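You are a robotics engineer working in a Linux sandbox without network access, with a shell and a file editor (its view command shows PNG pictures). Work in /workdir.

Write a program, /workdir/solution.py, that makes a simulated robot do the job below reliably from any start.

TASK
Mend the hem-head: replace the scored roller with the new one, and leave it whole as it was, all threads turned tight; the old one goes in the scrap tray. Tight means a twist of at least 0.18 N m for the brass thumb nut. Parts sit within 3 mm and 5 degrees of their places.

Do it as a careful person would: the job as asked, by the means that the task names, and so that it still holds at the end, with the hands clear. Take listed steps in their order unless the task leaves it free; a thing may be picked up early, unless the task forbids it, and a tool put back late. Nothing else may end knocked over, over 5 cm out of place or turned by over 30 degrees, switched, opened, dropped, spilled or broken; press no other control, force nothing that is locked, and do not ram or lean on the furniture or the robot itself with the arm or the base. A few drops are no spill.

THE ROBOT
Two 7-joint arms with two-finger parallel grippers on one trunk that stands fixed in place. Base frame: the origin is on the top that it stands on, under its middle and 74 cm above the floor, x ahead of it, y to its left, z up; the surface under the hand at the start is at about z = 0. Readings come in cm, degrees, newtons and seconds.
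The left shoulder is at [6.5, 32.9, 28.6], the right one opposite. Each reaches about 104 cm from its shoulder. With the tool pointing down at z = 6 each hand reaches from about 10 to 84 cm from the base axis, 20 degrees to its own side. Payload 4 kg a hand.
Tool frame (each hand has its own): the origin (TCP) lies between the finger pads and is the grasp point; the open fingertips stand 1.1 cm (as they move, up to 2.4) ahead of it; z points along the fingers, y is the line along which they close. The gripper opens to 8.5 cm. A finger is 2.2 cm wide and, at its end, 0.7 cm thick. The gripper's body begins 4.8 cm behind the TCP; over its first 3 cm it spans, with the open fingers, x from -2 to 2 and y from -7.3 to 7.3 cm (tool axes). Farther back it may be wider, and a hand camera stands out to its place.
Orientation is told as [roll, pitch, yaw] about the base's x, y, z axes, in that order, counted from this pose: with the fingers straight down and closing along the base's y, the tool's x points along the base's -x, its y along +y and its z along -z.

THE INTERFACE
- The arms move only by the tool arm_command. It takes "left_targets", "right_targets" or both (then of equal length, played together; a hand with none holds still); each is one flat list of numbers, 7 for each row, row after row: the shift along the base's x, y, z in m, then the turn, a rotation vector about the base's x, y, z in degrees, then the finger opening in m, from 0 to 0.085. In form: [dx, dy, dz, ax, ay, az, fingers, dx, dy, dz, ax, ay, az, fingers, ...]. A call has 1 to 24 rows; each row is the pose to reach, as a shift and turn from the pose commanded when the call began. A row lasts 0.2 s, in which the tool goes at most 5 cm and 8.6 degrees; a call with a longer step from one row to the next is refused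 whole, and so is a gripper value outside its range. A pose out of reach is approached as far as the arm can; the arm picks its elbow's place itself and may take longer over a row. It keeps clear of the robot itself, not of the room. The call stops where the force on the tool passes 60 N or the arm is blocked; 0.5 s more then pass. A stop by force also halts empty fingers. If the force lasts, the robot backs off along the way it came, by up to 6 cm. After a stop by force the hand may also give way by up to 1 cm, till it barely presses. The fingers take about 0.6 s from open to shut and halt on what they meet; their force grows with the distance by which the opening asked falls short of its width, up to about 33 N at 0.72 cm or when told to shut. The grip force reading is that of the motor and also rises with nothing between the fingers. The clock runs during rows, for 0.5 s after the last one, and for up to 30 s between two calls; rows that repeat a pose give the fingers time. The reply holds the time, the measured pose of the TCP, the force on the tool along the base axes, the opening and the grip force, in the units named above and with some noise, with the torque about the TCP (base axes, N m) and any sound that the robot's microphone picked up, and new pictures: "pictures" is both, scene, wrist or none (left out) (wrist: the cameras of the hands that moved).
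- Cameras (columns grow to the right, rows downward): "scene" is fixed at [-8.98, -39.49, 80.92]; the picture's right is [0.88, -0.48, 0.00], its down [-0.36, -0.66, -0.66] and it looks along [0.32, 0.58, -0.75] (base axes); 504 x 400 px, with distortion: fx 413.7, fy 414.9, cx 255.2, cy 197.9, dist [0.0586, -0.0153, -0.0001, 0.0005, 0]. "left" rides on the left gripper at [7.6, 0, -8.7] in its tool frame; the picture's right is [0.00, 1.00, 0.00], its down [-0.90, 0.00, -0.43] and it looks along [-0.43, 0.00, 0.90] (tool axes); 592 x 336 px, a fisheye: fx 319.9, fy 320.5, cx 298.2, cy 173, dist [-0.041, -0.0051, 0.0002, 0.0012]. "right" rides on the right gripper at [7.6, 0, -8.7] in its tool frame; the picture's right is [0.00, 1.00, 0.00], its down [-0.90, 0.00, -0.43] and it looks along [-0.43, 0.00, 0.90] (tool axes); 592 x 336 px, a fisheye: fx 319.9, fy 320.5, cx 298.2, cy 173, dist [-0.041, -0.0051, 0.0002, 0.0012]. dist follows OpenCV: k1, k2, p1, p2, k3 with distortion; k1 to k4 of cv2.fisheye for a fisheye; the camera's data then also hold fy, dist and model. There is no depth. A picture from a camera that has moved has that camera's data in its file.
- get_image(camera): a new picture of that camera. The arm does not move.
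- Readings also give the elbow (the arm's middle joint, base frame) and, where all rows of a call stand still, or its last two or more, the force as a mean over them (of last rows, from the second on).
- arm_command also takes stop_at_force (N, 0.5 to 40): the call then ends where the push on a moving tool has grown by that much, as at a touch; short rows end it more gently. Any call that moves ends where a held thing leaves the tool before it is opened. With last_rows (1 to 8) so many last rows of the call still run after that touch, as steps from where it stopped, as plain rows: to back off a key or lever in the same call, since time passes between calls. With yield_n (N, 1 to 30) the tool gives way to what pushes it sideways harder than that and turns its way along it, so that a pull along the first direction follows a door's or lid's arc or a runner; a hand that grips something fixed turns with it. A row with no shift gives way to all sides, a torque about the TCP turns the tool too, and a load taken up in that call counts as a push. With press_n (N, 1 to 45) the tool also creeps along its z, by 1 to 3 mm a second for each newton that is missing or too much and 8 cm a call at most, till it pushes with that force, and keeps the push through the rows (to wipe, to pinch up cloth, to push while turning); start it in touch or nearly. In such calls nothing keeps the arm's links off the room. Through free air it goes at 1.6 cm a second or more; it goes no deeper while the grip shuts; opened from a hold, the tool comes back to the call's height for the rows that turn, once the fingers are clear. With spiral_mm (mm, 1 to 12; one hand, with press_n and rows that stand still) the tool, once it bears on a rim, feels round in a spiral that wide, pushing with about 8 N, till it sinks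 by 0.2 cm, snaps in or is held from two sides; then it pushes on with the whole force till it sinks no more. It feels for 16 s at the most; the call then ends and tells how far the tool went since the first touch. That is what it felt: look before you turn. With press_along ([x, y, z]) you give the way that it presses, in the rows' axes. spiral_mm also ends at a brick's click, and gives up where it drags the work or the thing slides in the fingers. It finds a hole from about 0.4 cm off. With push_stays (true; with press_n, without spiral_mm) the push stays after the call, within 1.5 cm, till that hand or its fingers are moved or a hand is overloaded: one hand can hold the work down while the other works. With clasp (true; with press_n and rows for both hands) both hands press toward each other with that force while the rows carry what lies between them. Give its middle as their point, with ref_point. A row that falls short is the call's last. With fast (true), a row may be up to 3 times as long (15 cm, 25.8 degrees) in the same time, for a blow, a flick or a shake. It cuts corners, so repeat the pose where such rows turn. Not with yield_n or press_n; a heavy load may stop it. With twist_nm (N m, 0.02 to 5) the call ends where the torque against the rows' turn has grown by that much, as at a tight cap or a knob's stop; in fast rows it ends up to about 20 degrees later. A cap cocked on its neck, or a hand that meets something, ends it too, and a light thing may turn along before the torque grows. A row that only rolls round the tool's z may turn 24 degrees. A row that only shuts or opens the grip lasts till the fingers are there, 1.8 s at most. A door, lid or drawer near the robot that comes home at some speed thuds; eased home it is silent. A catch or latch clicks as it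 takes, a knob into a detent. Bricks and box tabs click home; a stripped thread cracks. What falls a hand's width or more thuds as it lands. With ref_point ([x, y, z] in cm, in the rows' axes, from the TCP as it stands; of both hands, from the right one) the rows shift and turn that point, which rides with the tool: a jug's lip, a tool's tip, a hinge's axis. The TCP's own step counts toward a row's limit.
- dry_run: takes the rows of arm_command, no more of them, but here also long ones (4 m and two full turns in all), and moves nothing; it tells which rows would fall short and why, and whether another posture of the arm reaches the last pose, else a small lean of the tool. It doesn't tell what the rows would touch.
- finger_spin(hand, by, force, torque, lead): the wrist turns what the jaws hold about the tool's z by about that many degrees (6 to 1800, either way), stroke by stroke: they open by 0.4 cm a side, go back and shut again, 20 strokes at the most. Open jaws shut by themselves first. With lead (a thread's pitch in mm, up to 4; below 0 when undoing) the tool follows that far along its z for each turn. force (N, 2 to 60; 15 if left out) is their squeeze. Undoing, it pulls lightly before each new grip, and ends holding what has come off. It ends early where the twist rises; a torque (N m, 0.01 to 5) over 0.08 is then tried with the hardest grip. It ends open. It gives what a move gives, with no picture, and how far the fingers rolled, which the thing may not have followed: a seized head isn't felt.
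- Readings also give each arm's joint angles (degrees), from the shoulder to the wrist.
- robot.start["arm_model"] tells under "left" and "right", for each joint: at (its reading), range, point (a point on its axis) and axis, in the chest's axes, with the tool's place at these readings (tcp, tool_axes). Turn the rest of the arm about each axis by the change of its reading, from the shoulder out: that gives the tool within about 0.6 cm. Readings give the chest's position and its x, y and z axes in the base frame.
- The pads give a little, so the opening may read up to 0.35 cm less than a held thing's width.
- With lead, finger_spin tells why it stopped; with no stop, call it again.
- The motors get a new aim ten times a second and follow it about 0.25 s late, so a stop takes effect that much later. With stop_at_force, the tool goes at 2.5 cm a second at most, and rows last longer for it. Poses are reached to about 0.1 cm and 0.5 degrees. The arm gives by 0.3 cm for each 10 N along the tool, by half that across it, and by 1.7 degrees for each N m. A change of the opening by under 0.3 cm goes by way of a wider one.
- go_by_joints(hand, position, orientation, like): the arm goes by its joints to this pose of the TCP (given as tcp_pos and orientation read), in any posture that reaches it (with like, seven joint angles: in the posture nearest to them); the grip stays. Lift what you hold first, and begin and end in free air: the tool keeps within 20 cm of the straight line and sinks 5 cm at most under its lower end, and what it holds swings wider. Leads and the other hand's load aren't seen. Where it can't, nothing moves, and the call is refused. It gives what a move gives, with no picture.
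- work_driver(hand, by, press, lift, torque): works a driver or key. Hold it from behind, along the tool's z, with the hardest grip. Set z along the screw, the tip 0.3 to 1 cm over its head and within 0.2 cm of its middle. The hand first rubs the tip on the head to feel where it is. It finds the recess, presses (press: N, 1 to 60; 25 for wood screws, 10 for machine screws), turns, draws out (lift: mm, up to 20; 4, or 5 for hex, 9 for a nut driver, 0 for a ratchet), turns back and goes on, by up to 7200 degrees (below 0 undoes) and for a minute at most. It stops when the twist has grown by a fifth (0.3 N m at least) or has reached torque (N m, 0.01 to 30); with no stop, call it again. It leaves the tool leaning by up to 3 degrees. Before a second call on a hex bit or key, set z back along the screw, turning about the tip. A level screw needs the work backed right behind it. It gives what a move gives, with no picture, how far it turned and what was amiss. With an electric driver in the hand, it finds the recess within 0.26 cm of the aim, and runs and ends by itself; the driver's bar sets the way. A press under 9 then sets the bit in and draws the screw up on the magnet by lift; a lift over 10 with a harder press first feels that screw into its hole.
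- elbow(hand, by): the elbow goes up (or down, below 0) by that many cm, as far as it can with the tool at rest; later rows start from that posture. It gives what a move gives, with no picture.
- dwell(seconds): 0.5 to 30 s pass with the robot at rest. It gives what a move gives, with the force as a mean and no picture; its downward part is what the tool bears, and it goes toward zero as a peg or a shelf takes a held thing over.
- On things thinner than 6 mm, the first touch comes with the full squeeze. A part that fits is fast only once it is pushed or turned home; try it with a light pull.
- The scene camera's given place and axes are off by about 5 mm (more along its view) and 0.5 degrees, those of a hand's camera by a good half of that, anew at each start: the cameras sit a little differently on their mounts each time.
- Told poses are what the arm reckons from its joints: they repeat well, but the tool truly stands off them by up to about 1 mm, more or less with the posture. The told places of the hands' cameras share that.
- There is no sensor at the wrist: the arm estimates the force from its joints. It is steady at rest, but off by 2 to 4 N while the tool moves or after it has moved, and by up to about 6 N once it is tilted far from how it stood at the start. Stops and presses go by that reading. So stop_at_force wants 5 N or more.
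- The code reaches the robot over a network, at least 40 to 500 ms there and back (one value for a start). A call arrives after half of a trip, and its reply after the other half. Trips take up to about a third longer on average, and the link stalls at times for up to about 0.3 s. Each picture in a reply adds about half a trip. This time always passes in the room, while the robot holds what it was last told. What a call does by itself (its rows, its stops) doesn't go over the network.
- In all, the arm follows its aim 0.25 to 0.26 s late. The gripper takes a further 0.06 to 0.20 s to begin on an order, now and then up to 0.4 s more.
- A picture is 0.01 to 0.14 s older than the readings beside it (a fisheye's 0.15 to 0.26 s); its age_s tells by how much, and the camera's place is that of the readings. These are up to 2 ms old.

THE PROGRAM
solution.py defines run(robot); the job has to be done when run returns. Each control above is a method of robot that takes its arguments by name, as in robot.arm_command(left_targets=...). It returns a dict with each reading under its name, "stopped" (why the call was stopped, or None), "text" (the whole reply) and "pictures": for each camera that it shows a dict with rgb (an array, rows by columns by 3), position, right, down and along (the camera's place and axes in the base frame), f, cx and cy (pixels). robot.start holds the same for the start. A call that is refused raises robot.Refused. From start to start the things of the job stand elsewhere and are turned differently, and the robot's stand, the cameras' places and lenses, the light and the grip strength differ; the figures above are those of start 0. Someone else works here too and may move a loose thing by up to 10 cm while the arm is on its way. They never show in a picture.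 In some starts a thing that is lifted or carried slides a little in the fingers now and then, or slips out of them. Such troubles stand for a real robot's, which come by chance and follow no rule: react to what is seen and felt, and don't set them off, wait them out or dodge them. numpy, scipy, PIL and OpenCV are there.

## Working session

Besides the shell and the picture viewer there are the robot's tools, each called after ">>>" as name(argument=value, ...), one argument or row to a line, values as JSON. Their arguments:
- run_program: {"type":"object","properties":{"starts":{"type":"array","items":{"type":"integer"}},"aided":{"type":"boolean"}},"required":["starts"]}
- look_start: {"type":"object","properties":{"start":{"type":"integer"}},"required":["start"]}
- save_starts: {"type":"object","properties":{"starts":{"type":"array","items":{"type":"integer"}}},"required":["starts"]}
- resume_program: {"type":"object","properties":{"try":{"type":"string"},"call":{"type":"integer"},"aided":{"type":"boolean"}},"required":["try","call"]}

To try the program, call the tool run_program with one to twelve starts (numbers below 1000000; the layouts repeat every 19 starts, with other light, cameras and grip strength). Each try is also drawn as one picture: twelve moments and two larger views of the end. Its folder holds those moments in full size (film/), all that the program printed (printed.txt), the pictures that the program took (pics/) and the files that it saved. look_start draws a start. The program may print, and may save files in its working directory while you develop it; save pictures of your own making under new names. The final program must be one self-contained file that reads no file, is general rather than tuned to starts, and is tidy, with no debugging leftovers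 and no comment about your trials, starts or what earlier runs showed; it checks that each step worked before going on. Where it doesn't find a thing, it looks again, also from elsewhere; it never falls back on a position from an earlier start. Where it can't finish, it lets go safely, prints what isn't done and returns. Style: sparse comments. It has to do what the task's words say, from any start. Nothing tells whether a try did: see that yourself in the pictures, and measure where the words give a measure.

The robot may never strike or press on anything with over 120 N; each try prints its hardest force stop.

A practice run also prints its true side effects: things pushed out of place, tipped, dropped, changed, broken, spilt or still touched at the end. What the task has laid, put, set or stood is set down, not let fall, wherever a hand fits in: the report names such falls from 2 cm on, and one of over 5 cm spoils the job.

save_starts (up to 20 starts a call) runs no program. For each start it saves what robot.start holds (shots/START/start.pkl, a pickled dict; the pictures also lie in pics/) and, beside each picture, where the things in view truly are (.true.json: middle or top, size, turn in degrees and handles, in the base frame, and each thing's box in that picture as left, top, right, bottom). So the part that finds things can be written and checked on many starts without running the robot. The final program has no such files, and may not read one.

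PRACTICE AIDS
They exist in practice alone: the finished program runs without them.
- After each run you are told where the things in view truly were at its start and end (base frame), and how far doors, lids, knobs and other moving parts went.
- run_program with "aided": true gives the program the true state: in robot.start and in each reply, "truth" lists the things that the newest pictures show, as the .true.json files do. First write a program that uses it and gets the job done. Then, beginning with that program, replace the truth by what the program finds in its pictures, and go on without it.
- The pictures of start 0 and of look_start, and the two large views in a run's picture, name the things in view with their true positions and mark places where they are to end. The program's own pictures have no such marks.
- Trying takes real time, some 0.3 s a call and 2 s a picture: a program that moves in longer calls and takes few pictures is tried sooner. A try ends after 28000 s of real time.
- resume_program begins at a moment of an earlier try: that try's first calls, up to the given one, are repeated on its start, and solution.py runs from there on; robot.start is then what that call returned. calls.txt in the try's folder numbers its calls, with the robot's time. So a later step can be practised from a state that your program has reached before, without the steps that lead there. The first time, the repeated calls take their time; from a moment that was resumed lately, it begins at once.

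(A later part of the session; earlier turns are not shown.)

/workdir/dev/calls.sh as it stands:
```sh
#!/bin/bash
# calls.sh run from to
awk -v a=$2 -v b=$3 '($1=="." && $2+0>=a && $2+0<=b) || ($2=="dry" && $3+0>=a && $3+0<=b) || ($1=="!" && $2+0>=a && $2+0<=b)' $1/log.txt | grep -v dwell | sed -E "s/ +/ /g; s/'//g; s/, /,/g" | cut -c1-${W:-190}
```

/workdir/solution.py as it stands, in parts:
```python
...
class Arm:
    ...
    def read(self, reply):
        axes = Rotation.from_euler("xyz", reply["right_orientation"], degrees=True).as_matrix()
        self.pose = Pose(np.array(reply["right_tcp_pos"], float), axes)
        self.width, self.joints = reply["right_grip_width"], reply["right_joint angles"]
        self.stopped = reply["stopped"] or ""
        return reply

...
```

```bash
cd /workdir && sed -n 480,930p solution.py
```

```text
                        for m in (share, seen))
        return found / np.maximum(shown, 0.6)

    yaws = [0] if part.round else range(0, 180, 5)
    scores = []
    for yaw in yaws:
        inside, near, around = (footprint(part, level((0, 0, 0), yaw), kernel, m) for m in (0, 0.2, 1.4))
        scores.append(mean_in(inside) - mean_in(around & ~near))
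    best, which = np.max(scores, axis=0), np.argmax(scores, axis=0)
    peaks = np.argwhere((best == ndimage.maximum_filter(best, int(2.5 / pitch))) & (best > 0.2))
    peaks = sorted(map(tuple, peaks), key=lambda peak: -best[peak])[:count]
    return [(best[peak], level(points[peak], yaws[which[peak]])) for peak in peaks]


# ---------------------------------------------------------------- the bench

class Bench:
    """What is known of the table: its colour, its bare areas, the head and the loose parts."""
    LOW, HIGH, CELL = np.array([-8.0, -50.0]), np.array([66.0, 64.0]), 0.5
    # In the head's frame, whose x runs from the shaft to the post: from, to, half width, top.
    HEAD = ((-6.5, 31.5, 6.5, PLATE_TOP), (-2.5, 18, 2.2, 4.6), (10.5, 18, 2.0, 9.5),
            (17, 28, 4.5, 11.0), (27.5, 31, 5.5, 12.5))

    def __init__(self, parts):
        self.parts, self.tray = parts, parts[0]
        self.cells = plane(self.LOW, self.HIGH, self.CELL, 0)
        self.bare = np.zeros(self.cells.shape[:2], bool)
        self.leaflet = np.zeros(self.cells.shape[:2])
        self.table_tint = np.zeros(2)
        self.head = None

    def lookup(self, grid, points):
        index = np.round((np.asarray(points)[..., :2] - self.LOW) / self.CELL).astype(int)
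        index = np.clip(index, 0, np.array(grid.shape) - 1)
        return grid[index[..., 0], index[..., 1]]

    def distance(self, mask):
        return ndimage.distance_transform_edt(~mask) * self.CELL

    def learn_tint(self, views):
        points = plane((12, -40), (40, 5), 1, 0)
        tints = np.concatenate([view.tint(points)[view.shows(points)] for view in views])
        self.table_tint = np.median(tints, axis=0)
        for _ in range(3):
            self.table_tint = np.median(tints[is_colour(tints - self.table_tint, TABLE)], axis=0)

    def has_colour(self, tint, colour):
        return is_colour(tint - self.table_tint, colour) & ~is_colour(tint - self.table_tint, GREEN)

    def mask(self, view, colour):
        coloured = self.has_colour(np.log(view.image) @ OPPONENT[:, 1:], colour)
        return ndimage.binary_fill_holes(coloured | (view.image[..., 1] > GLARE))

    def share(self, views, points, colour):
        """For each point, the share of the views showing it in which it has this colour, and whether any does."""
        hits = shown = 0
        for view in views:
            seen = view.shows(points)
            hits = hits + (seen & self.has_colour(view.tint(points), colour))
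            shown = shown + seen
        return hits / np.maximum(shown, 1), shown > 0

    def near_parts(self):
        return np.any([footprint(part, part.pose, self.cells, 2) for part in self.parts if part.pose], axis=0)

    def observe(self, views, near=0, span=np.inf):
        share, seen = self.share(views, self.cells, TABLE)
        seen &= (length((self.cells - near)[..., :2]) < span) & ~(self.bare & self.near_parts())
        self.bare[seen] = share[seen] > 0.3
        self.bare = ndimage.median_filter(self.bare, 3)

    def covered(self, views):
        """The large areas beyond the head that are unseen or not bare in some of these views."""
        covered = (self.share(views, self.cells, TABLE)[0] < 0.9) & (self.cells[..., 0] > self.head.place[0] + 7.5)
        if self.tray.pose:
            covered &= ~footprint(self.tray, self.tray.pose, self.cells, 2)
        covered = ndimage.binary_fill_holes(covered)
        return covered & (self.distance(self.distance(~covered) > 4.5) < 9)

    def map_leaflet(self, views):
        """What covers the table from all sides counts as a board that leans away from the robot."""
        always = np.all([self.distance(self.covered([view])) < 6 for view in views], axis=0)
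        covered = self.covered(views) & always.any(axis=0)
        depth = self.CELL * ndimage.maximum_filter1d(np.cumsum(covered, axis=0), 21, axis=1)
        self.leaflet = np.minimum(2.9 * depth, 27) * covered

    def fixed_heights(self):
        local = self.head.inverse()(self.cells)
        heights = np.zeros(self.bare.shape)
        for start, end, half, top in self.HEAD:
            heights[(local[..., 0] > start) & (local[..., 0] < end) & (np.abs(local[..., 1]) < half)] = top
        return heights

    def floor(self, place):
        """The height of the surface on which a loose part would lie here."""
        if self.tray.pose and footprint(self.tray, self.tray.pose, place, -1):
            return TRAY_FLOOR
        return self.lookup(self.fixed_heights(), place)

    def stands(self, part):
        """Whether a part stands upright on the table, the plate or the tray's floor."""
        floor = self.floor(part.pose.place)
        return part.pose.tilt < 1 and floor <= PLATE_TOP and abs(part.pose.place[2] - floor) < 0.05

    def heights(self, without=None):
        """A map of how high things reach."""
        heights = self.fixed_heights()
        unknown = ~self.bare & ~self.near_parts() & (self.distance(heights > 0) > 1)
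        walls = np.pad(np.zeros(np.subtract(heights.shape, 1)), ((0, 1), (1, 0)), constant_values=HIGH)
        layers = [heights, 3.0 * unknown, self.leaflet, walls]
        for part in self.parts:
            if part.pose and part is not without:
                covered = footprint(part, part.pose, self.cells)
                if part is self.tray:
                    covered &= ~footprint(part, part.pose, self.cells, -0.7)
                layers.append(covered * part.pose(part.edges[:, 0])[:, 2].max())
        posts = [(self.head((x, 0, 0)), 1.0, STUD_TOP) for x in (0, STUD_GAP)] + [(ORIGIN, 5.5, 14)]
        layers += [top * (length((self.cells - place)[..., :2]) < radius) for place, radius, top in posts]
        return np.max(layers, axis=0)

    def clearances(self, states, opening, without=None):
        """For each state, how far the fingertips and the rest of the hand stay sideways from anything as high."""
        heights, hand = self.heights(without), hand_points(opening)
        points = np.array([hand_pose(state)(hand) for state in states])
        tiers = np.array([0.05, PLATE_TOP + 0.05, 2.2, 3.2, 4.7, 6, 7.5, 9, 11.1, 13.2, 16, 20])
        tier = np.maximum(np.searchsorted(tiers, points[..., 2]) - 1, 0)
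        gaps = np.zeros(tier.shape)
        for k in np.unique(tier):
            solid = heights > tiers[k]
            gaps[tier == k] = self.lookup(self.distance(solid) - self.distance(~solid), points[tier == k])
        return gaps[:, hand[:, 2] < 5].min(axis=1), gaps[:, hand[:, 2] >= 5].min(axis=1)

    def ranked(self, start, options, part):
        """Those states of (cost, state) pairs that have room for the hand, the roomiest and easiest first."""
        costs, states = map(np.array, zip(*options))
        fingers, body = self.clearances(states, part.width + PLAY, part)
        room = np.interp(np.minimum(fingers, body), [-3, -0.5, 0.5, 1, 2.5], [-14, -8, -1, 1, 2.5])
        twisted = np.interp(np.abs(states[:, 5] - EASY_YAW), [0, 80, 100, 130], [0, 0.55, 2, 2.3])
        strained = np.array([strain(start, state) for state in states]) / 12
        order = np.argsort(costs + twisted + strained - room - 30 * np.minimum(body, 0))
        return [states[k] for k in order if body[k] > -2]

    def way_out(self, part):
        """The short shift, across it if it is long, that brings a part farthest from the things round it."""
        room = self.distance(self.heights(part) > part.lowest(part.pose) + 0.5)
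        shifts = [4 * turn(0, 0, part.pose.yaw + yaw)[:, 1] for yaw in range(0, 360, 20 if part.round else 180)]
        return max(shifts, key=lambda shift: self.lookup(room, part.pose(part.middle) + shift))

    def route(self, start, goal, points, without=None):
        """States from start to goal that keep the given points of the hand just above whatever is below them."""
        heights = ndimage.maximum_filter(self.heights(without), 7)
        count = int(max(length((goal - start)[:2]) / 3, length((goal - start)[3:]) / 8)) + 2
        states = np.linspace(start, goal, count)
        ceilings = []
        for state in states:
            offsets = hand_pose(state)(points) - state[2] * UP
            wrist = wrist_offset(state) - state[2] * UP
            low, high = np.sqrt(np.maximum(np.square([FOLDED, STRETCHED]) - length(wrist[:2]) ** 2, 0)) - wrist[2]
            clear = np.max(np.maximum(self.lookup(heights, offsets), 2.4) + 1.5 - offsets[:, 2])
            state[2] = max(min(start[2], goal[2]), clear, low * (length(wrist[:2]) < FOLDED))
            ceilings.append(high)
        ramp = 3.0 * np.abs(np.subtract.outer(np.arange(count), np.arange(count)))
        states[:, 2] = np.minimum(np.max(ndimage.maximum_filter1d(states[:, 2], 3) - ramp, axis=1), ceilings)
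        return [*states, goal]

    def room_for(self, part):
        """A map of how much room is to spare round a part that is laid down."""
        heights = self.heights(part)
        reach = length((self.cells - SHOULDER)[..., :2])
        return np.min([self.distance(~self.bare | (heights > 0)) - part.length / 2 - 3,
                       self.distance(heights > 5) - 10, reach - 25, 62 - reach,
                       self.cells[..., 0] - 12, 52 - self.cells[..., 0], self.cells[..., 1] + 40], axis=0)

    def free_spots(self, part, tipped):
        """Pairs of a cost and a place to lay a part down: the handiest one, or roomy ones for a tipped hand."""
        room = self.room_for(part)
        if room.max() < -2.5:
            raise Setback(f"there is no room to lay the {part.name} down")
        if tipped:
            room, cells = room[::6, ::6], self.cells[::6, ::6]
            return [(-min(room[i, j], 6) / 3, cells[i, j]) for i, j in np.argwhere(room >= min(room.max() - 1, 1))]
        cost = length(self.cells - self.head.place) - 5 * np.minimum(room, 1.5) - 1000 * np.minimum(room, 0)
        return [(0, self.cells[np.unravel_index(cost.argmin(), cost.shape)])]

    def find_head(self, views, bridge, model):
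        """The bridge under two brass nuts; the shaft is at the end away from the red spring."""
        points = plane(self.LOW, self.HIGH, 0.25, bridge.seat + bridge.height)
        found = []
        for _, guess in patches(*self.share(views, points, BLUE), points, bridge, 4):
            for shift in np.arange(-3, 3.1, 0.25):
                for yaw in np.r_[-10:11:5, 170:191:5]:
                    head = level(at_height(guess((shift, 0, 0)), 0), guess.yaw + yaw) * level((-STUD_GAP / 2, 0, 0))
                    nuts = [self.share(views, head(ring(1.1, 13, (0, 1), (0, 1), x=x)[:, 0]), BRASS)[0].mean()
                            for x in (0, STUD_GAP)]
                    spring = self.share(views, head(plane((13, -1), (17, 1), 0.25, 8)), RED)[0].mean()
                    if min(nuts) > 0.3 and spring > 0.1:
                        found.append((sum(nuts) + spring, head))
        if not found:
            return None
        return fit(views, model, max(found, key=first)[1], (1, 1, 0, 0, 0, 10))[1]

    def find(self, views, part, near=None):
        """The best match of a loose part, lying flat, as (support, pose)."""
        low, high = (self.LOW, self.HIGH) if near is None else (near - 16, near + 16)
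        points = plane(low, high, 0.2, part.height * 0.8)
        others = [p for p in self.parts if p.pose and p not in (part, self.tray) and not p.on_head]
        found = [(0.0, None)]
        unmoved = [(1, level(part.pose.place, part.pose.yaw))] if part.pose and near is not None else []
        for score, guess in unmoved + patches(*self.share(views, points, part.colour), points, part, 6):
            if part is not self.tray and any(length((p.pose.place - guess.place)[:2]) < 1.5 for p in others):
                continue
            guess.place[2] = 0 if part is self.tray else self.floor(guess.place)
            if guess.place[2] <= PLATE_TOP and self.lookup(self.leaflet, guess.place) < 15:
                quality, pose = fit(views, part.edges, guess, (1, 1, 0, 0, 0, 0 if part.round else 10), (9, 6, 4, 2, 2))
                found.append((quality * min(1, score / 0.4), pose))
        return max(found, key=first)

    def tell_apart(self, part, width):
        """If what was taken for this part has the width of another loose one nearby, notes that it lies here."""
        place = part.pose(part.middle)
        others = [(length(p.pose.place - place), p) for p in self.parts
                  if p.pose and p.round and not p.on_head and abs(p.width - width) < 0.25]
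        distance, other = min(others, key=first, default=(np.inf, None))
        if distance < 12:
            other.pose = level(at_height(place, self.floor(place)))

    def vacant(self, part, place):
        """Whether no other known thing is at this place."""
        others = [p for p in self.parts[1:] if p.pose and p is not part]
        if any(p.on_head and footprint(p, p.pose, place) and 0 < place[2] - p.seat < p.height for p in others):
            return False
        apart = length([*(p.pose(p.middle) for p in others), self.head(WASHER)] - place).min() > 1.2
        reachable = place[0] > 0 and length(COLUMNS - place[:2]).min() > 6.5
        return apart and reachable and self.lookup(self.leaflet, place) < 15

    def blobs(self, views, part, low, high, top):
        """Level poses in the middle of the likeliest patches of the part's colour, at any height up to `top`."""
        heights = ndimage.maximum_filter(self.heights(part), 9)
        found, seen = [], []
        for z in np.arange(1, top, 1.0):
            points = plane(low, high, 0.25, z)
            found += patches(*self.share(views, points, part.colour), points, part, 8)
        for _, guess in sorted(found, key=first, reverse=True):
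            if guess.place[2] < self.lookup(heights, guess.place) + 4:
                if all(length((guess.place - place) / [1, 1, 3]) > 1.5 for place in seen):
                    seen.append(guess.place)
                    if self.vacant(part, guess.place):
                        yield guess

    def guesses(self, views, part, near, span):
        """Rough poses of a fallen part, each with its freedom and with how much it is favoured."""
        for z in np.arange(part.seat, STUD_TOP, 1.0):
            yield level(at_height(part.home.place, z), part.home.yaw), (0.1, 0.1, 0.5, 0, 0, 0), 1.2
        for blob in islice(self.blobs(views, part, near - span, near + span, STUD_TOP + 2), 3):
            for axes in part.attitudes(part.rests):
                pose = part.about(blob.place, blob.axes @ axes)
                pose.place[2] += min(self.floor(blob.place), PLATE_TOP) - part.lowest(pose)
                yield pose, (1, 1, 0, 0, 0, 20), 1.15
            for axes in part.attitudes((0, 30, 70, 110, 150, 180) if part.sided else (0, 30, 70)):
                yield part.about(blob.place, blob.axes @ axes), (1, 1, 1, 20, 20, 20), 1.0

    def find_fallen(self, views, part, near, span):
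        """The best match of a part that may lie any way up and on anything, as (quality, pose)."""
        for view, other in product(views, self.parts[1:]):
            if other is not part and other.pose and not other.on_head:
                view.hide(other.pose(other.edges[:, 0]))
        masks = [self.mask(view, part.colour) for view in views]
        props = ndimage.maximum_filter(self.heights(part), int(part.length / self.CELL) + 5)
        found = [(0.0, 0.0, part.home)]
        for guess, freedom, favour in self.guesses(views, part, near, span):
            pose = fit(views, part.edges, guess, freedom, (9, 6, 4, 2, 2))[1]
            if self.vacant(part, pose(part.middle)) and part.lowest(pose) > -0.4:
                afloat = favour == 1 and self.lookup(props, pose(part.middle)) <= max(part.lowest(pose) - 0.5, 0)
                edges = np.array([support([view], part.edges, pose) for view in views]) * (0.7 if afloat else 1)
                areas = np.array([view.overlap(mask, pose(part.edges[:, 0])) for view, mask in zip(views, masks)])
                quality = lenient_mean(edges * np.minimum(2 * areas, 1))
                found.append((favour * lenient_mean(edges * areas ** 2), quality, pose))
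        return max(found, key=first)[1:]


# ---------------------------------------------------------------- the arm

def between(start, goal, step=4.5, degrees=8.2):
    degrees /= 1 + max(length(start[3:5]), length(goal[3:5])) / 300
    count = int(max(length((goal - start)[:3]) / step, length((goal - start)[3:]) / degrees)) + 1
    return list(np.linspace(start, goal, count + 1)[1:])


class Arm:
    """The right arm. `state` follows the pose that it is told to hold, `pose` is the measured one."""

    def __init__(self, robot):
        self.robot = robot
        self.read(robot.start)
        self.state, self.opening = hand_state(self.pose), WIDE

    def read(self, reply):
        axes = Rotation.from_euler("xyz", reply["right_orientation"], degrees=True).as_matrix()
        self.pose = Pose(np.array(reply["right_tcp_pos"], float), axes)
        self.width, self.joints = reply["right_grip_width"], reply["right_joint angles"]
        self.stopped = reply["stopped"] or ""
        return reply

    def call(self, control, **arguments):
        try:
            return self.read(control(**arguments))
        except self.robot.Refused as refusal:
            raise Setback(f"a move was refused: {refusal}") from None

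    def adopt(self, gain):
        self.state = self.state + gain * (hand_state(self.pose) - self.state)

    def rows(self, states):
        start, targets = hand_pose(self.state), []
        for pose in map(hand_pose, states):
            spin = Rotation.from_matrix(pose.axes @ start.axes.T).as_rotvec(degrees=True)
            targets += [*(pose.place - start.place) / 100, *spin, self.opening / 100]
        return [float(target) for target in targets]

    def reaches(self, waypoints):
        rows = self.rows(waypoints[::-1][::len(waypoints) // 20 + 1][::-1])
        try:
            return "short" not in self.robot.dry_run(right_targets=rows)["text"]
        except self.robot.Refused:
            return False

    def play(self, states, opening=None, **options):
        """One call through these states. Returns whether the stop that was asked for ended it."""
        gripping = self.opening == 0 and self.width > 0.5 and not opening
        self.opening = self.opening if opening is None else opening
        reply = self.call(self.robot.arm_command, right_targets=self.rows(states), **options)

        way = [self.state, *states]
        fault = "a pose is out of reach" if "out of reach" in reply["text"] else "" if options else self.stopped
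        if self.stopped or fault:
            path = np.concatenate([np.linspace(a, b, 60) for a, b in zip(way, states)])
            reached = length((path - hand_state(self.pose)) / SLACK).argmin()
            way = [*way[:reached // 60 + 1], path[reached]]
        self.state = np.array(way[-1], float)
        self.adopt(np.abs(hand_state(self.pose) - self.state) > SLACK)
        if "press_n" in options:
            self.adopt(np.array(["spiral_mm" in options] * 2 + [1, 0, 0, 0]))

        if gripping and self.width < 0.5:
            raise Setback("the part left the fingers")
        if fault:
            self.call(self.robot.arm_command, right_targets=self.rows(way[::-1]))
            self.adopt(1)
            raise Setback(fault)
        return bool(self.stopped)

    def glide(self, states, opening=None, **options):
        return any(self.play(states[k:k + 21], opening, **options) for k in range(0, len(states), 21))

    def follow(self, waypoints, opening=None):
        """Moves through free air."""
        self.glide([s for a, b in zip([self.state, *waypoints], waypoints) for s in between(a, b)], opening)
        self.adopt(0.25)

    def approach(self, goal, step, force):
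        """Moves straight to this state. Returns whether it met something."""
        return self.glide(between(self.state, goal, step), stop_at_force=force)

    def feel(self, z, step, force=6):
        return self.approach(raised(self.state, z - self.state[2]), step, force)

    def tug(self):
        """Pulls lightly on what the fingers hold and comes back. Returns whether it rose."""
        state, before = self.state, self.pose.place[2]
        self.feel(before + 0.45, 0.12)
        rose = self.pose.place[2] > before + 0.25
        self.play([state])
        return rose

    def grip(self, opening):
        self.play([self.state], opening)

    def roll(self, yaw, opening, goal, **options):
        """Sets the fingers, rolls the hand to this yaw and ends at the goal's place."""
        states = [self.state, *between(self.state, np.r_[self.state[:5], yaw], degrees=22), np.r_[goal[:5], yaw]]
        return self.play(states, opening, **options)

    def twist(self, torque):
        """Turns what is between the fingers clockwise. Returns whether that took this torque."""
        self.call(self.robot.finger_spin, hand="right", by=40, lead=10 * PITCH, force=30, torque=torque)
        self.adopt(1)
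        self.opening = self.width
        return "torque asked for" in self.stopped

    def ease_elbow(self, beyond=28):
        if abs(self.joints[2]) > beyond:
            self.call(self.robot.elbow, hand="right", by=20)

    def untangle(self):
        """Tries to bring the arm back to its usual posture if it has left that."""
        if np.abs(posture(self.pose) - self.joints).max() > 80:
            with suppress(Setback):
                self.feel(HIGH, 2, 15)
            with suppress(Setback):
                self.call(self.robot.go_by_joints, hand="right", position=REST.tolist(), orientation=[0, 0, EASY_YAW],
                          like=posture(level(REST, EASY_YAW)).tolist())
            self.adopt(1)

    def picture(self):
        self.call(self.robot.dwell, seconds=0.5)
        return self.robot.get_image(camera="right")["pictures"]["right"]


def stow_left_hand(robot):
    """Moves the left arm up and out to its own side, with its elbow straight up."""
    shift = np.r_[LEFT_REST - robot.start["left_tcp_pos"], 0, 0, 0]
    rise = raised(np.zeros(6), max(shift[2], 0))
    rows = between(np.zeros(6), rise) + between(rise, shift)
    robot.arm_command(left_targets=[float(v) for row in rows for v in (*row / 100, WIDE / 100)])
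    joints = posture(level(LEFT_REST), SHOULDER * [1, -1, 1]) * [-1, 1, -1, 1, -1, 1, -1]
    with suppress(robot.Refused):
        robot.go_by_joints(hand="left", position=LEFT_REST.tolist(), orientation=[0, 0, 0], like=joints.tolist())


# ---------------------------------------------------------------- the job

class Job:
    def __init__(self, robot):
        self.arm = Arm(robot)
        self.parts = make_parts()
        self.tray, self.scored, self.new, self.spacer, self.bevel, self.bridge, *self.nuts = self.parts
        self.bench = Bench(self.parts)
        self.mount = np.zeros(6)
        self.lost = self.inspected = None
        self.misses = []                # grasps that have just failed
        self.held = self.grasp = None   # the part in the fingers and its pose in the hand's frame

    # looking

    def look(self):
        picture = self.arm.picture()
        return View(picture, self.mount, [self.arm.pose(solid) for solid in gripper_solids(self.arm.width)])

    def look_past(self):
        """A view of the bench, without what the hand holds."""
        view = self.look()
        if self.held:
            view.hide((self.arm.pose * self.grasp)(self.held.edges[:, 0]))
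        return view

    def look_from(self, state):
        opening = None if self.held else WIDE
        self.travel(np.maximum(state, self.route(state, opening)[-2]), opening)
        return self.look_past()

    def look_round(self, states):
```

```bash
cd /workdir && sed -n 930,1363p solution.py
```

```text
    def look_round(self, states):
        """Views from those of these states that the arm gets to."""
        views = []
        for state in states:
            with suppress(Setback):
                views.append(self.look_from(state))
        return views

    def survey(self):
        bench = self.bench
        model = np.concatenate([part.edges + np.outer([1, 0, 0, 0], [part.station, 0, part.seat])
                                for part in (self.bridge, *self.nuts)])
        views = []
        for x, y, yaw in OUTLOOKS:
            above = raised(self.arm.state, max(HIGH - self.arm.state[2], 0))
            self.arm.follow([above, reaching(np.array([x, y, HIGH]), yaw)], WIDE)
            views.append(self.look())
            if len(views) >= 5:
                bench.learn_tint(views)
                bench.head = next(filter(None, (bench.find_head([v], self.bridge, model) for v in views[::-1])), None)
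                if bench.head:
                    break
        else:
            raise Setback("the hem-head was not found")

        close = []
        for z, yaw in ((22, -180), (17, -235), (17, -185), (17, -82), (17, -135)):
            self.arm.follow([reaching(bench.head((STUD_GAP / 2, 0, z)), yaw)])
            if not close:
                self.arm.ease_elbow()
            close.append(self.look())
        quality, head, mount = calibrate(close, model, bench.head)
        if quality < 0.4:
            raise Setback("the hem-head was not seen clearly")
        bench.head, self.mount = head, mount
        for view in views:
            view.camera = view.told.nudged(mount)
        for part in self.parts[1:]:
            part.home = head * level((part.station, 0, part.seat))
            part.pose = None if part is self.new else part.home
        bench.observe(views)
        self.spot(self.tray, views)
        bench.map_leaflet(views)
        self.spot(self.new, views)
        for part in (self.tray, self.new):
            if not part.pose:
                self.search(part)

    def spot(self, part, views, near=None):
        quality, pose = self.bench.find(views, part, near)
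        if quality > 0.4:
            part.seen_at(pose)
        return quality > 0.4

    def inspect(self, part, place):
        """Looks for a thing from three sides of this place, then closer. Returns whether it was found."""
        bench = self.bench
        for z, span, needed in ((20, 18, 0.35), (12, 4, 0.45)):
            z = max(z, bench.lookup(ndimage.maximum_filter(bench.heights(part), 29), place) + 4)
            yaws = sorted((-75, -160, -245), reverse=bool(self.arm.state[5] > -160))
            views = self.look_round([reaching(at_height(place, z), yaw) for yaw in yaws])
            if len(views) < 2:
                return False
            if part is self.tray:
                return self.spot(part, views, place)
            quality, pose = bench.find_fallen(views, part, place, span)
            place = pose(part.middle)
            if quality < needed:
                return False
        part.seen_at(pose)
        self.inspected = part
        return True

    def search(self, part):
        """Looks round the place where a thing was last seen, then over the whole table."""
        bench, self.lost = self.bench, part
        self.arm.untangle()
        if not (part.pose and self.inspect(part, part.pose(part.middle))):
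            views = self.look_round([reaching(np.array([x, y, HIGH]), yaw) for x, y, yaw in OUTLOOKS])
            quality, flat = max((bench.find([view], part) for view in views), key=first)
            guesses = [flat] * bool(quality > 0.5) + list(islice(bench.blobs(views, part, bench.LOW, bench.HIGH, 4), 4))
            if not any(self.inspect(part, guess.place) for guess in guesses):
                raise Setback(f"the {part.name} was not found")
        self.lost = None

    def confirm(self, part):
        """Refines the pose of a part. Returns whether it lies as it is thought to."""
        sway = 3 * (abs(wrap(part.pose.tilt, 180)) > CROOKED)
        freedom = (0.3, 0.3, 0, sway, sway, sway if part.round else 2)
        quality, pose = fit([self.look()], part.edges, part.pose, freedom)
        if quality < (0.35 if part is self.inspected else 0.5):
            return False
        part.pose = pose
        return True

    def regard(self):
        """Measures how the held part sits in the fingers. Returns whether it sits level."""
        view, part, expected = self.look(), self.held, self.arm.pose * self.grasp
        if self.arm.width < part.width - 0.5:
            raise Setback(f"the {part.name} left the fingers")
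        freedom = (0.3, 0.1, 0.2, 0.3, 5, 0 if part.round else 0.5)
        quality, pose = fit([view], part.edges, expected, freedom, axes=self.arm.pose.axes)
        if quality < 0.6:
            for x, z, pitch in product((-0.6, 0, 0.6), (0, -0.5), (-30, -15, 0, 15, 30)):
                guess = expected.nudged((x, 0, z, 0, pitch, 0))
                other = fit([view], part.edges, guess, freedom, (10, 6, 4, 2, 2), self.arm.pose.axes)
                quality, pose = max((quality, pose), other, key=first)
        if quality > 0.4:
            self.grasp = self.arm.pose.inverse() * pose
        return quality > 0.4 and self.grasp.tilt < CROOKED

    # moving

    def outline(self, opening=None):
        """Points of the hand and of what it holds."""
        load = [self.grasp(self.held.edges[::3, 0])] if self.held else []
        return np.concatenate([hand_points(max(self.arm.width, opening or 0)), *load])

    def route(self, goal, opening=None):
        return self.bench.route(self.arm.state, goal, self.outline(opening), self.held)

    def travel(self, goal, opening=None):
        self.arm.follow(self.route(goal, opening), opening)
        self.arm.ease_elbow()

    def choose(self, options, part):
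        for state in self.bench.ranked(self.arm.state, options, part)[:25]:
            if self.arm.reaches(self.route(state)):
                return state
        raise Setback(f"the place for the {part.name} is out of reach")

    def head_yaw(self, part):
        """The hand's yaw for work on the head, with the camera clear of the post."""
        return EASY_YAW if part.round else EASY_YAW + wrap(part.home.yaw - EASY_YAW, 180)

    def grasp_state(self, part):
        if part.on_head:
            return reaching(part.pose((part.grip + fingertip(part.width)) * UP), self.head_yaw(part))
        options = [(cost + 4 * sum(length((state - miss) / SLACK) < 11 for miss in self.misses), state)
                   for cost, state in part.grasps()]
        return self.choose(options, part)

    def holding_at(self, place, yaw):
        """The state that has the held part stand level with its foot at this place."""
        return hand_state(level(place, yaw) * self.grasp.inverse())

    def setting_down(self, spot, yaw):
        """The state that has the held part touch down at this spot, as upright as the hand can get it."""
        middle = self.held.middle
        state = reaching(spot + middle, yaw, righting(self.held.slant(self.grasp))[0], self.grasp(middle))
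        return raised(state, spot[2] - hand_pose(state)(self.outline())[:, 2].min())

    def hover(self, part):
        """Looks at a loose part from above, and from all round if it has moved."""
        expected = part.pose.place
        self.travel(backed(self.grasp_state(part), HOVER), min(part.width + 2 * PLAY, WIDE))
        view = self.look()
        if self.spot(part, [view], expected) and length(part.pose.place - expected) < 1:
            self.bench.observe([view], part.pose.place, 9)
        else:
            self.misses.clear()
            self.search(part)

    def lower(self, z, beyond=0.6):
        """Lowers the hand until it is stopped, expected at this height. Returns how far above it that was."""
        arm = self.arm
        for _ in range(4):
            before = arm.state[2]
            if not (before > z + 0.8 and arm.feel(z + 0.5, 0.4)) and not arm.feel(z - beyond, 0.15):
                break
            if arm.state[2] < z + 0.2 or arm.state[2] > before - 0.15:
                break
        return arm.pose.place[2] - z

    def seize(self, part):
        """Closes the fingers on a part, wherever it is."""
        if part is not self.inspected and self.bench.stands(part):
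            self.hover(part)
        if part.on_edge or len(self.misses) % 2 and part.lowest(part.pose) < PLATE_TOP + 0.3:
            self.drag(part)
        state = self.grasp_state(part)
        self.travel(backed(state, part.height + 1 + part.width / 2 * (part.pose.tilt > CROOKED)), part.width + PLAY)
        if self.arm.approach(state, 0.45, 8) and self.arm.approach(state, 0.2, 8):
            self.misses.append(state)
            raise Setback(f"the fingers do not get round the {part.name}")
        untouched = part.pose is part.home
        if not self.confirm(part):
            self.lost = part
            raise Setback(f"the {part.name} is not where it should be")
        if untouched:
            part.home = part.pose
        self.arm.grip(0)
        self.inspected = None
        if abs(self.arm.width - part.width) > 0.25:
            self.misses.append(state)
            self.bench.tell_apart(part, self.arm.width)
            self.lost = part
            raise Setback(f"the fingers did not close on the {part.name}")
        self.misses.clear()

    def drag(self, part):
        """Draws a part that lies badly out into the open, with the tips of the shut fingers."""
        arm, middle = self.arm, part.pose(part.middle)
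        top = at_height(middle, 2 * middle[2] - part.lowest(part.pose) + fingertip(0))
        self.travel(raised(self.choose([(0, reaching(top, yaw)) for yaw in YAWS], part), 1))
        arm.grip(0)
        if arm.feel(middle[2] + fingertip(0), 0.2):
            arm.play(between(arm.state, arm.state + np.r_[self.bench.way_out(part), 0, 0, 0], 0.3), press_n=6)
        arm.follow([raised(arm.state, 3)])
        self.search(part)

    def take(self, part):
        if self.held is part:
            return
        self.seize(part)
        if part.threaded and part.on_head:
            self.unscrew(part)
        seen = self.arm.pose.inverse() * part.pose
        self.held, self.grasp = part, part.about(seen(part.middle) * [1, 0, 1], turn(0, part.slant(seen), 0))
        if part.on_head:
            self.lift_off()
            if part.threaded:
                self.arm.roll(EASY_YAW, 0, self.arm.state)

    def lift_off(self):
        free = STUD_TOP + 0.5 - self.grasp.place[2]
        if self.arm.feel(free, 0.45, 10) and self.arm.feel(free, 0.2, 14):
            raise Setback(f"the {self.held.name} does not come off")

    def release(self, z):
        """Lets go of the part, which rests at this height, and sees how it lies."""
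        part, pose = self.held, self.arm.pose * self.grasp
        tumbles = pose.tilt > 25
        part.pose = pose if tumbles else level(at_height(pose(part.middle), z), pose.yaw)
        self.held = None
        self.arm.grip(part.width + PLAY)
        self.arm.follow([backed(self.arm.state, part.width + 1 if tumbles else part.height + 1)])
        if tumbles or not self.confirm(part):
            self.search(part)

    # threads

    def stroke(self, nut, way, **options):
        """Takes a new grip on a nut and turns it, counterclockwise for way 1. Returns whether it was stopped."""
        arm, rise = self.arm, way * PITCH * STROKE / 360
        arm.roll(EASY_YAW - way * STROKE / 2, nut.width + 0.9, self.grasp_state(nut))
        nut.pose = nut.home * level(np.clip(nut.pose.place[2] + rise - nut.seat, 0, THREAD) * UP)
        return arm.roll(EASY_YAW + way * STROKE / 2, 0, self.grasp_state(nut), **options)

    def unscrew(self, nut):
        for _ in range(STROKES):
            self.stroke(nut, 1)
            if nut.pose.place[2] > nut.seat + THREAD - 0.01 and self.arm.tug():
                return
        raise Setback(f"the {nut.name} does not come off its thread")

    def start_thread(self, nut):
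        for _ in range(6):
            self.stroke(nut, -1, press_n=4, twist_nm=0.3)
            if not self.arm.tug():
                return
            nut.pose = nut.home * level(THREAD * UP)
        raise Setback(f"the {nut.name} does not catch its thread")

    def twist(self, nut, torque):
        self.arm.roll(EASY_YAW, nut.width + PLAY, self.grasp_state(nut))
        return self.arm.twist(torque)

    def seated(self, nut):
        view = self.look()
        guesses = [nut.home * level(z * UP) for z in np.linspace(0, THREAD, 4)]
        nut.pose = max((fit([view], nut.edges, guess, (0.03, 0.03, 0.3, 0, 0, 0)) for guess in guesses), key=first)[1]
        return nut.pose.place[2] < nut.seat + 0.2

    def fasten(self, nut):
        self.seize(nut)
        self.start_thread(nut)
        for _ in range(STROKES):
            snug = self.stroke(nut, -1, twist_nm=SNUG) and self.twist(nut, SNUG)
            if snug and any(self.twist(nut, torque) for torque in TWISTS) and self.seated(nut):
                return self.arm.follow([raised(self.arm.state, nut.height + 1)])
        raise Setback(f"the {nut.name} does not get tight")

    # steps

    def lay_aside(self, part):
        bench = self.bench
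        self.take(part)
        for _ in range(5):
            spots = bench.free_spots(part, self.grasp.tilt > 15)
            state = self.choose([(cost, self.setting_down(spot, yaw)) for cost, spot in spots for yaw in YAWS], part)
            spot = at_height((hand_pose(state) * self.grasp)(part.middle), 0)
            self.travel(raised(state, HOVER))
            bench.observe([self.look_past()], spot, part.length / 2 + 3)
            if bench.lookup(bench.room_for(part), spot) > -1.2:
                break
        if self.grasp.tilt < CROOKED:
            self.regard()
        state = self.setting_down(spot, state[5])
        self.travel(raised(state, 3))
        if abs(self.lower(state[2], 1.8)) > 1.4:
            raise Setback(f"the {part.name} did not come to stand on the table")
        self.release(0)

    def take_level(self, part):
        """Takes a part, setting it down and taking it anew until it is upright in the fingers."""
        for _ in range(TRIES):
            self.take(part)
            if self.grasp.tilt < CROOKED:
                return
            self.lay_aside(part)
        raise Setback(f"the {part.name} could not be turned upright")

    def in_tray(self, part):
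        inside = footprint(self.tray, self.tray.pose, part.pose(part.middle), -1.5)
        return part is not self.held and inside and part.lowest(part.pose) < 1

    def scrap(self, part):
        if self.in_tray(part):
            return
        self.take_level(part)
        tray = self.tray
        for _ in range(5):
            expected = tray.pose.place
            state = self.choose([(0, self.setting_down(tray.pose(TRAY_FLOOR * UP), yaw)) for yaw in YAWS], part)
            self.travel(raised(state, HOVER + 2))
            if not self.spot(tray, [self.look_past()], expected):
                self.search(tray)
            elif length(tray.pose.place - expected) < 0.6:
                break
        self.travel(raised(state, 4))
        if self.lower(state[2], 1.2) > 1.4:
            raise Setback(f"the {part.name} did not reach the floor of the tray")
        self.release(TRAY_FLOOR)
        if not self.in_tray(part):
            raise Setback(f"the {part.name} did not stay in the tray")

    def review(self, part):
        """Sees that the scrapped part still lies in the tray, and puts it back if not."""
        if part is not self.held:
            self.hover(part)
            if not self.spot(self.tray, [self.look()], self.tray.pose.place):
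                self.search(self.tray)
        self.scrap(part)

    def slide_on(self, seat, yaw):
        """Lowers the held part over its stud, feeling round where it sticks. Returns whether it reached its seat."""
        self.arm.follow([self.holding_at(at_height(seat, STUD_TOP + 0.6), yaw)])
        down = self.holding_at(seat, yaw)[2]
        gap = self.lower(down)
        for _ in range(2):
            if gap > 0.25:
                self.arm.play([self.arm.state] * 2, press_n=6, spiral_mm=3)
                gap = self.lower(down)
        return gap < 0.25

    def refit(self, part):
        self.take_level(part)
        seat, yaw = part.home(part.threaded * THREAD * UP), self.head_yaw(part)
        self.travel(self.holding_at(at_height(seat, STUD_TOP + 1.5), yaw))
        if not (self.regard() and self.slide_on(seat, yaw)):
            self.lift_off()
            self.lay_aside(part)
            raise Setback(f"the {part.name} did not go onto its seat")
        self.grasp = self.arm.pose.inverse() * level(seat, yaw)
        self.release(seat[2])
        if not part.on_head or part.pose.place[2] > seat[2] + 0.4:
            raise Setback(f"the {part.name} did not stay on its seat")

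    def secure(self, nut):
        if nut is self.held or not nut.on_head:
            self.refit(nut)
        self.fasten(nut)

    def recover(self):
        arm = self.arm
        if self.held and arm.width < self.held.width - 0.5:
            self.lost, self.held = self.held, None
            self.lost.pose = level(at_height(arm.pose.place, 0))
        if not self.held:
            arm.grip(min(arm.width + PLAY, WIDE) if arm.opening < arm.width or arm.width < 1 else arm.opening)
        arm.untangle()
        if self.lost:
            self.search(self.lost)

    def attempt(self, step, *arguments):
        for count in range(1, TRIES + 1):
            try:
                if count > 1:
                    self.recover()
                return step(*arguments)
            except Setback as setback:
                if count == TRIES:
                    raise
                print(f"Trying again: {setback}.")

    def mend(self):
        kept = [self.spacer, self.bevel, self.bridge]
        self.attempt(self.survey)
        for part in [*kept, *self.nuts][::-1]:
            self.attempt(self.lay_aside, part)
        self.attempt(self.scrap, self.scored)
        self.new.home = self.scored.home
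        for part in (self.new, *kept):
            self.attempt(self.refit, part)
        for nut in self.nuts:
            self.attempt(self.secure, nut)
        self.attempt(self.review, self.scored)

    def retire(self):
        """Sets down what is still in the fingers and moves the hand clear."""
        self.lost = None
        if self.held:
            with suppress(Setback):
                self.lay_aside(self.held)
        if self.held:
            self.arm.feel(0, 0.4)
            self.held = None
            self.arm.grip(min(self.arm.width + PLAY, WIDE))
        if self.bench.head:
            self.travel(reaching(REST, EASY_YAW), WIDE)


def run(robot):
    job = Job(robot)
    stow_left_hand(robot)
    try:
        job.mend()
    except Setback as setback:
        print(f"Not done: {setback}.")
    try:
        job.attempt(job.retire)
    except Setback as setback:
        print(f"The hand is not clear: {setback}.")
```

```bash
cd /workdir && (python3 -m pyflakes solution.py 2>&1 | head); awk 'length>120{print FILENAME": "FNR": "length}' solution.py; python3 - <<'E'
import ast,re
s=open('solution.py').read()
t=ast.parse(s)
names=set()
for n in ast.walk(t):
    if isinstance(n,(ast.FunctionDef,ast.ClassDef)): names.add(n.name)
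for n in t.body:
    if isinstance(n,ast.Assign):
        for x in ast.walk(n.targets[0]):
            if isinstance(x,ast.Name): names.add(x.id)
    if isinstance(n,(ast.Import,ast.ImportFrom)):
        for a in n.names: names.add(a.asname or a.name)
for k in sorted(names):
    if len(re.findall(r'\b'+k+r'\b',s))<2: print('unused',k)
E
grep -n -i "truth\|open(\|pickle" solution.py; ls runs | tail -14; cat dev/j.sh; cat dev/build.sh
```

```text
python3.13: No module named pyflakes
unused __call__
unused __mul__
unused __post_init__
unused run
025_start3
025_start9
026_start34
026_start35
026_start36
026_start37
026_start38
026_start39
026_start40
026_start42
026_start44
026_start48
026_start54
026_start55
#!/bin/bash
W=250 dev/calls.sh "$@" | grep -v 'stops so far: [0-9]*$' | grep -v 'every row is' | sed -E 's/ F \[[^]]*\] [-0-9.]+//; s/arm_c//; s/stop_at_force/s/' | cut -c1-140
#!/bin/sh
cd /workdir
if [ "$1" = final ]; then cat src/[a-y]_*.py > solution.py; else cat src/[a-y]_*.py src/z_dev.py "$@" > solution.py; fi
python3 -m py_compile solution.py && wc -l solution.py
```

```bash
cd /workdir && d=$(ls -d runs/026*34* | head -1); echo $d; ls $d; grep -n "did not come to stand" -B14 $d/log.txt | cut -c1-220 | head -60
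```

```text
runs/026_start34
calls.txt
events.pkl
film
film.png
log.txt
pics
printed.txt
solution.py
```

```bash
cd /workdir && cat runs/026_start34/printed.txt | cut -c1-200 | head -30; grep -n -i "stand\|lower" runs/026_start34/log.txt | cut -c1-200 | head -30; cat dev/calls.sh
```

```text
Trying again: the part left the fingers.
Trying again: the shaft nut did not come to stand on the table.
Trying again: the shaft nut did not come to stand on the table.
Trying again: the part left the fingers.
Trying again: the shaft nut is not where it should be.
calls 615 t 1190.7 cpu 64
88:  lower gap 0.06
183:  lower gap 1.67
207:  lower gap 1.58
232:  lower gap 0.76
270:  lower gap 0.08
291:  lower gap 0.06
312:  lower gap 0.05
332:  lower gap -0.15
357:  lower gap 0.12
381:  lower gap 0.11
405:  lower gap 0.06
459:  lower gap 0.02
507:  lower gap 0.05
589:  lower gap 0.08
#!/bin/bash
# calls.sh run from to
awk -v a=$2 -v b=$3 '($1=="." && $2+0>=a && $2+0<=b) || ($2=="dry" && $3+0>=a && $3+0<=b) || ($1=="!" && $2+0>=a && $2+0<=b)' $1/log.txt | grep -v dwell | sed -E "s/ +/ /g; s/'//g; s/, /,/g" | cut -c1-${W:-190}
```

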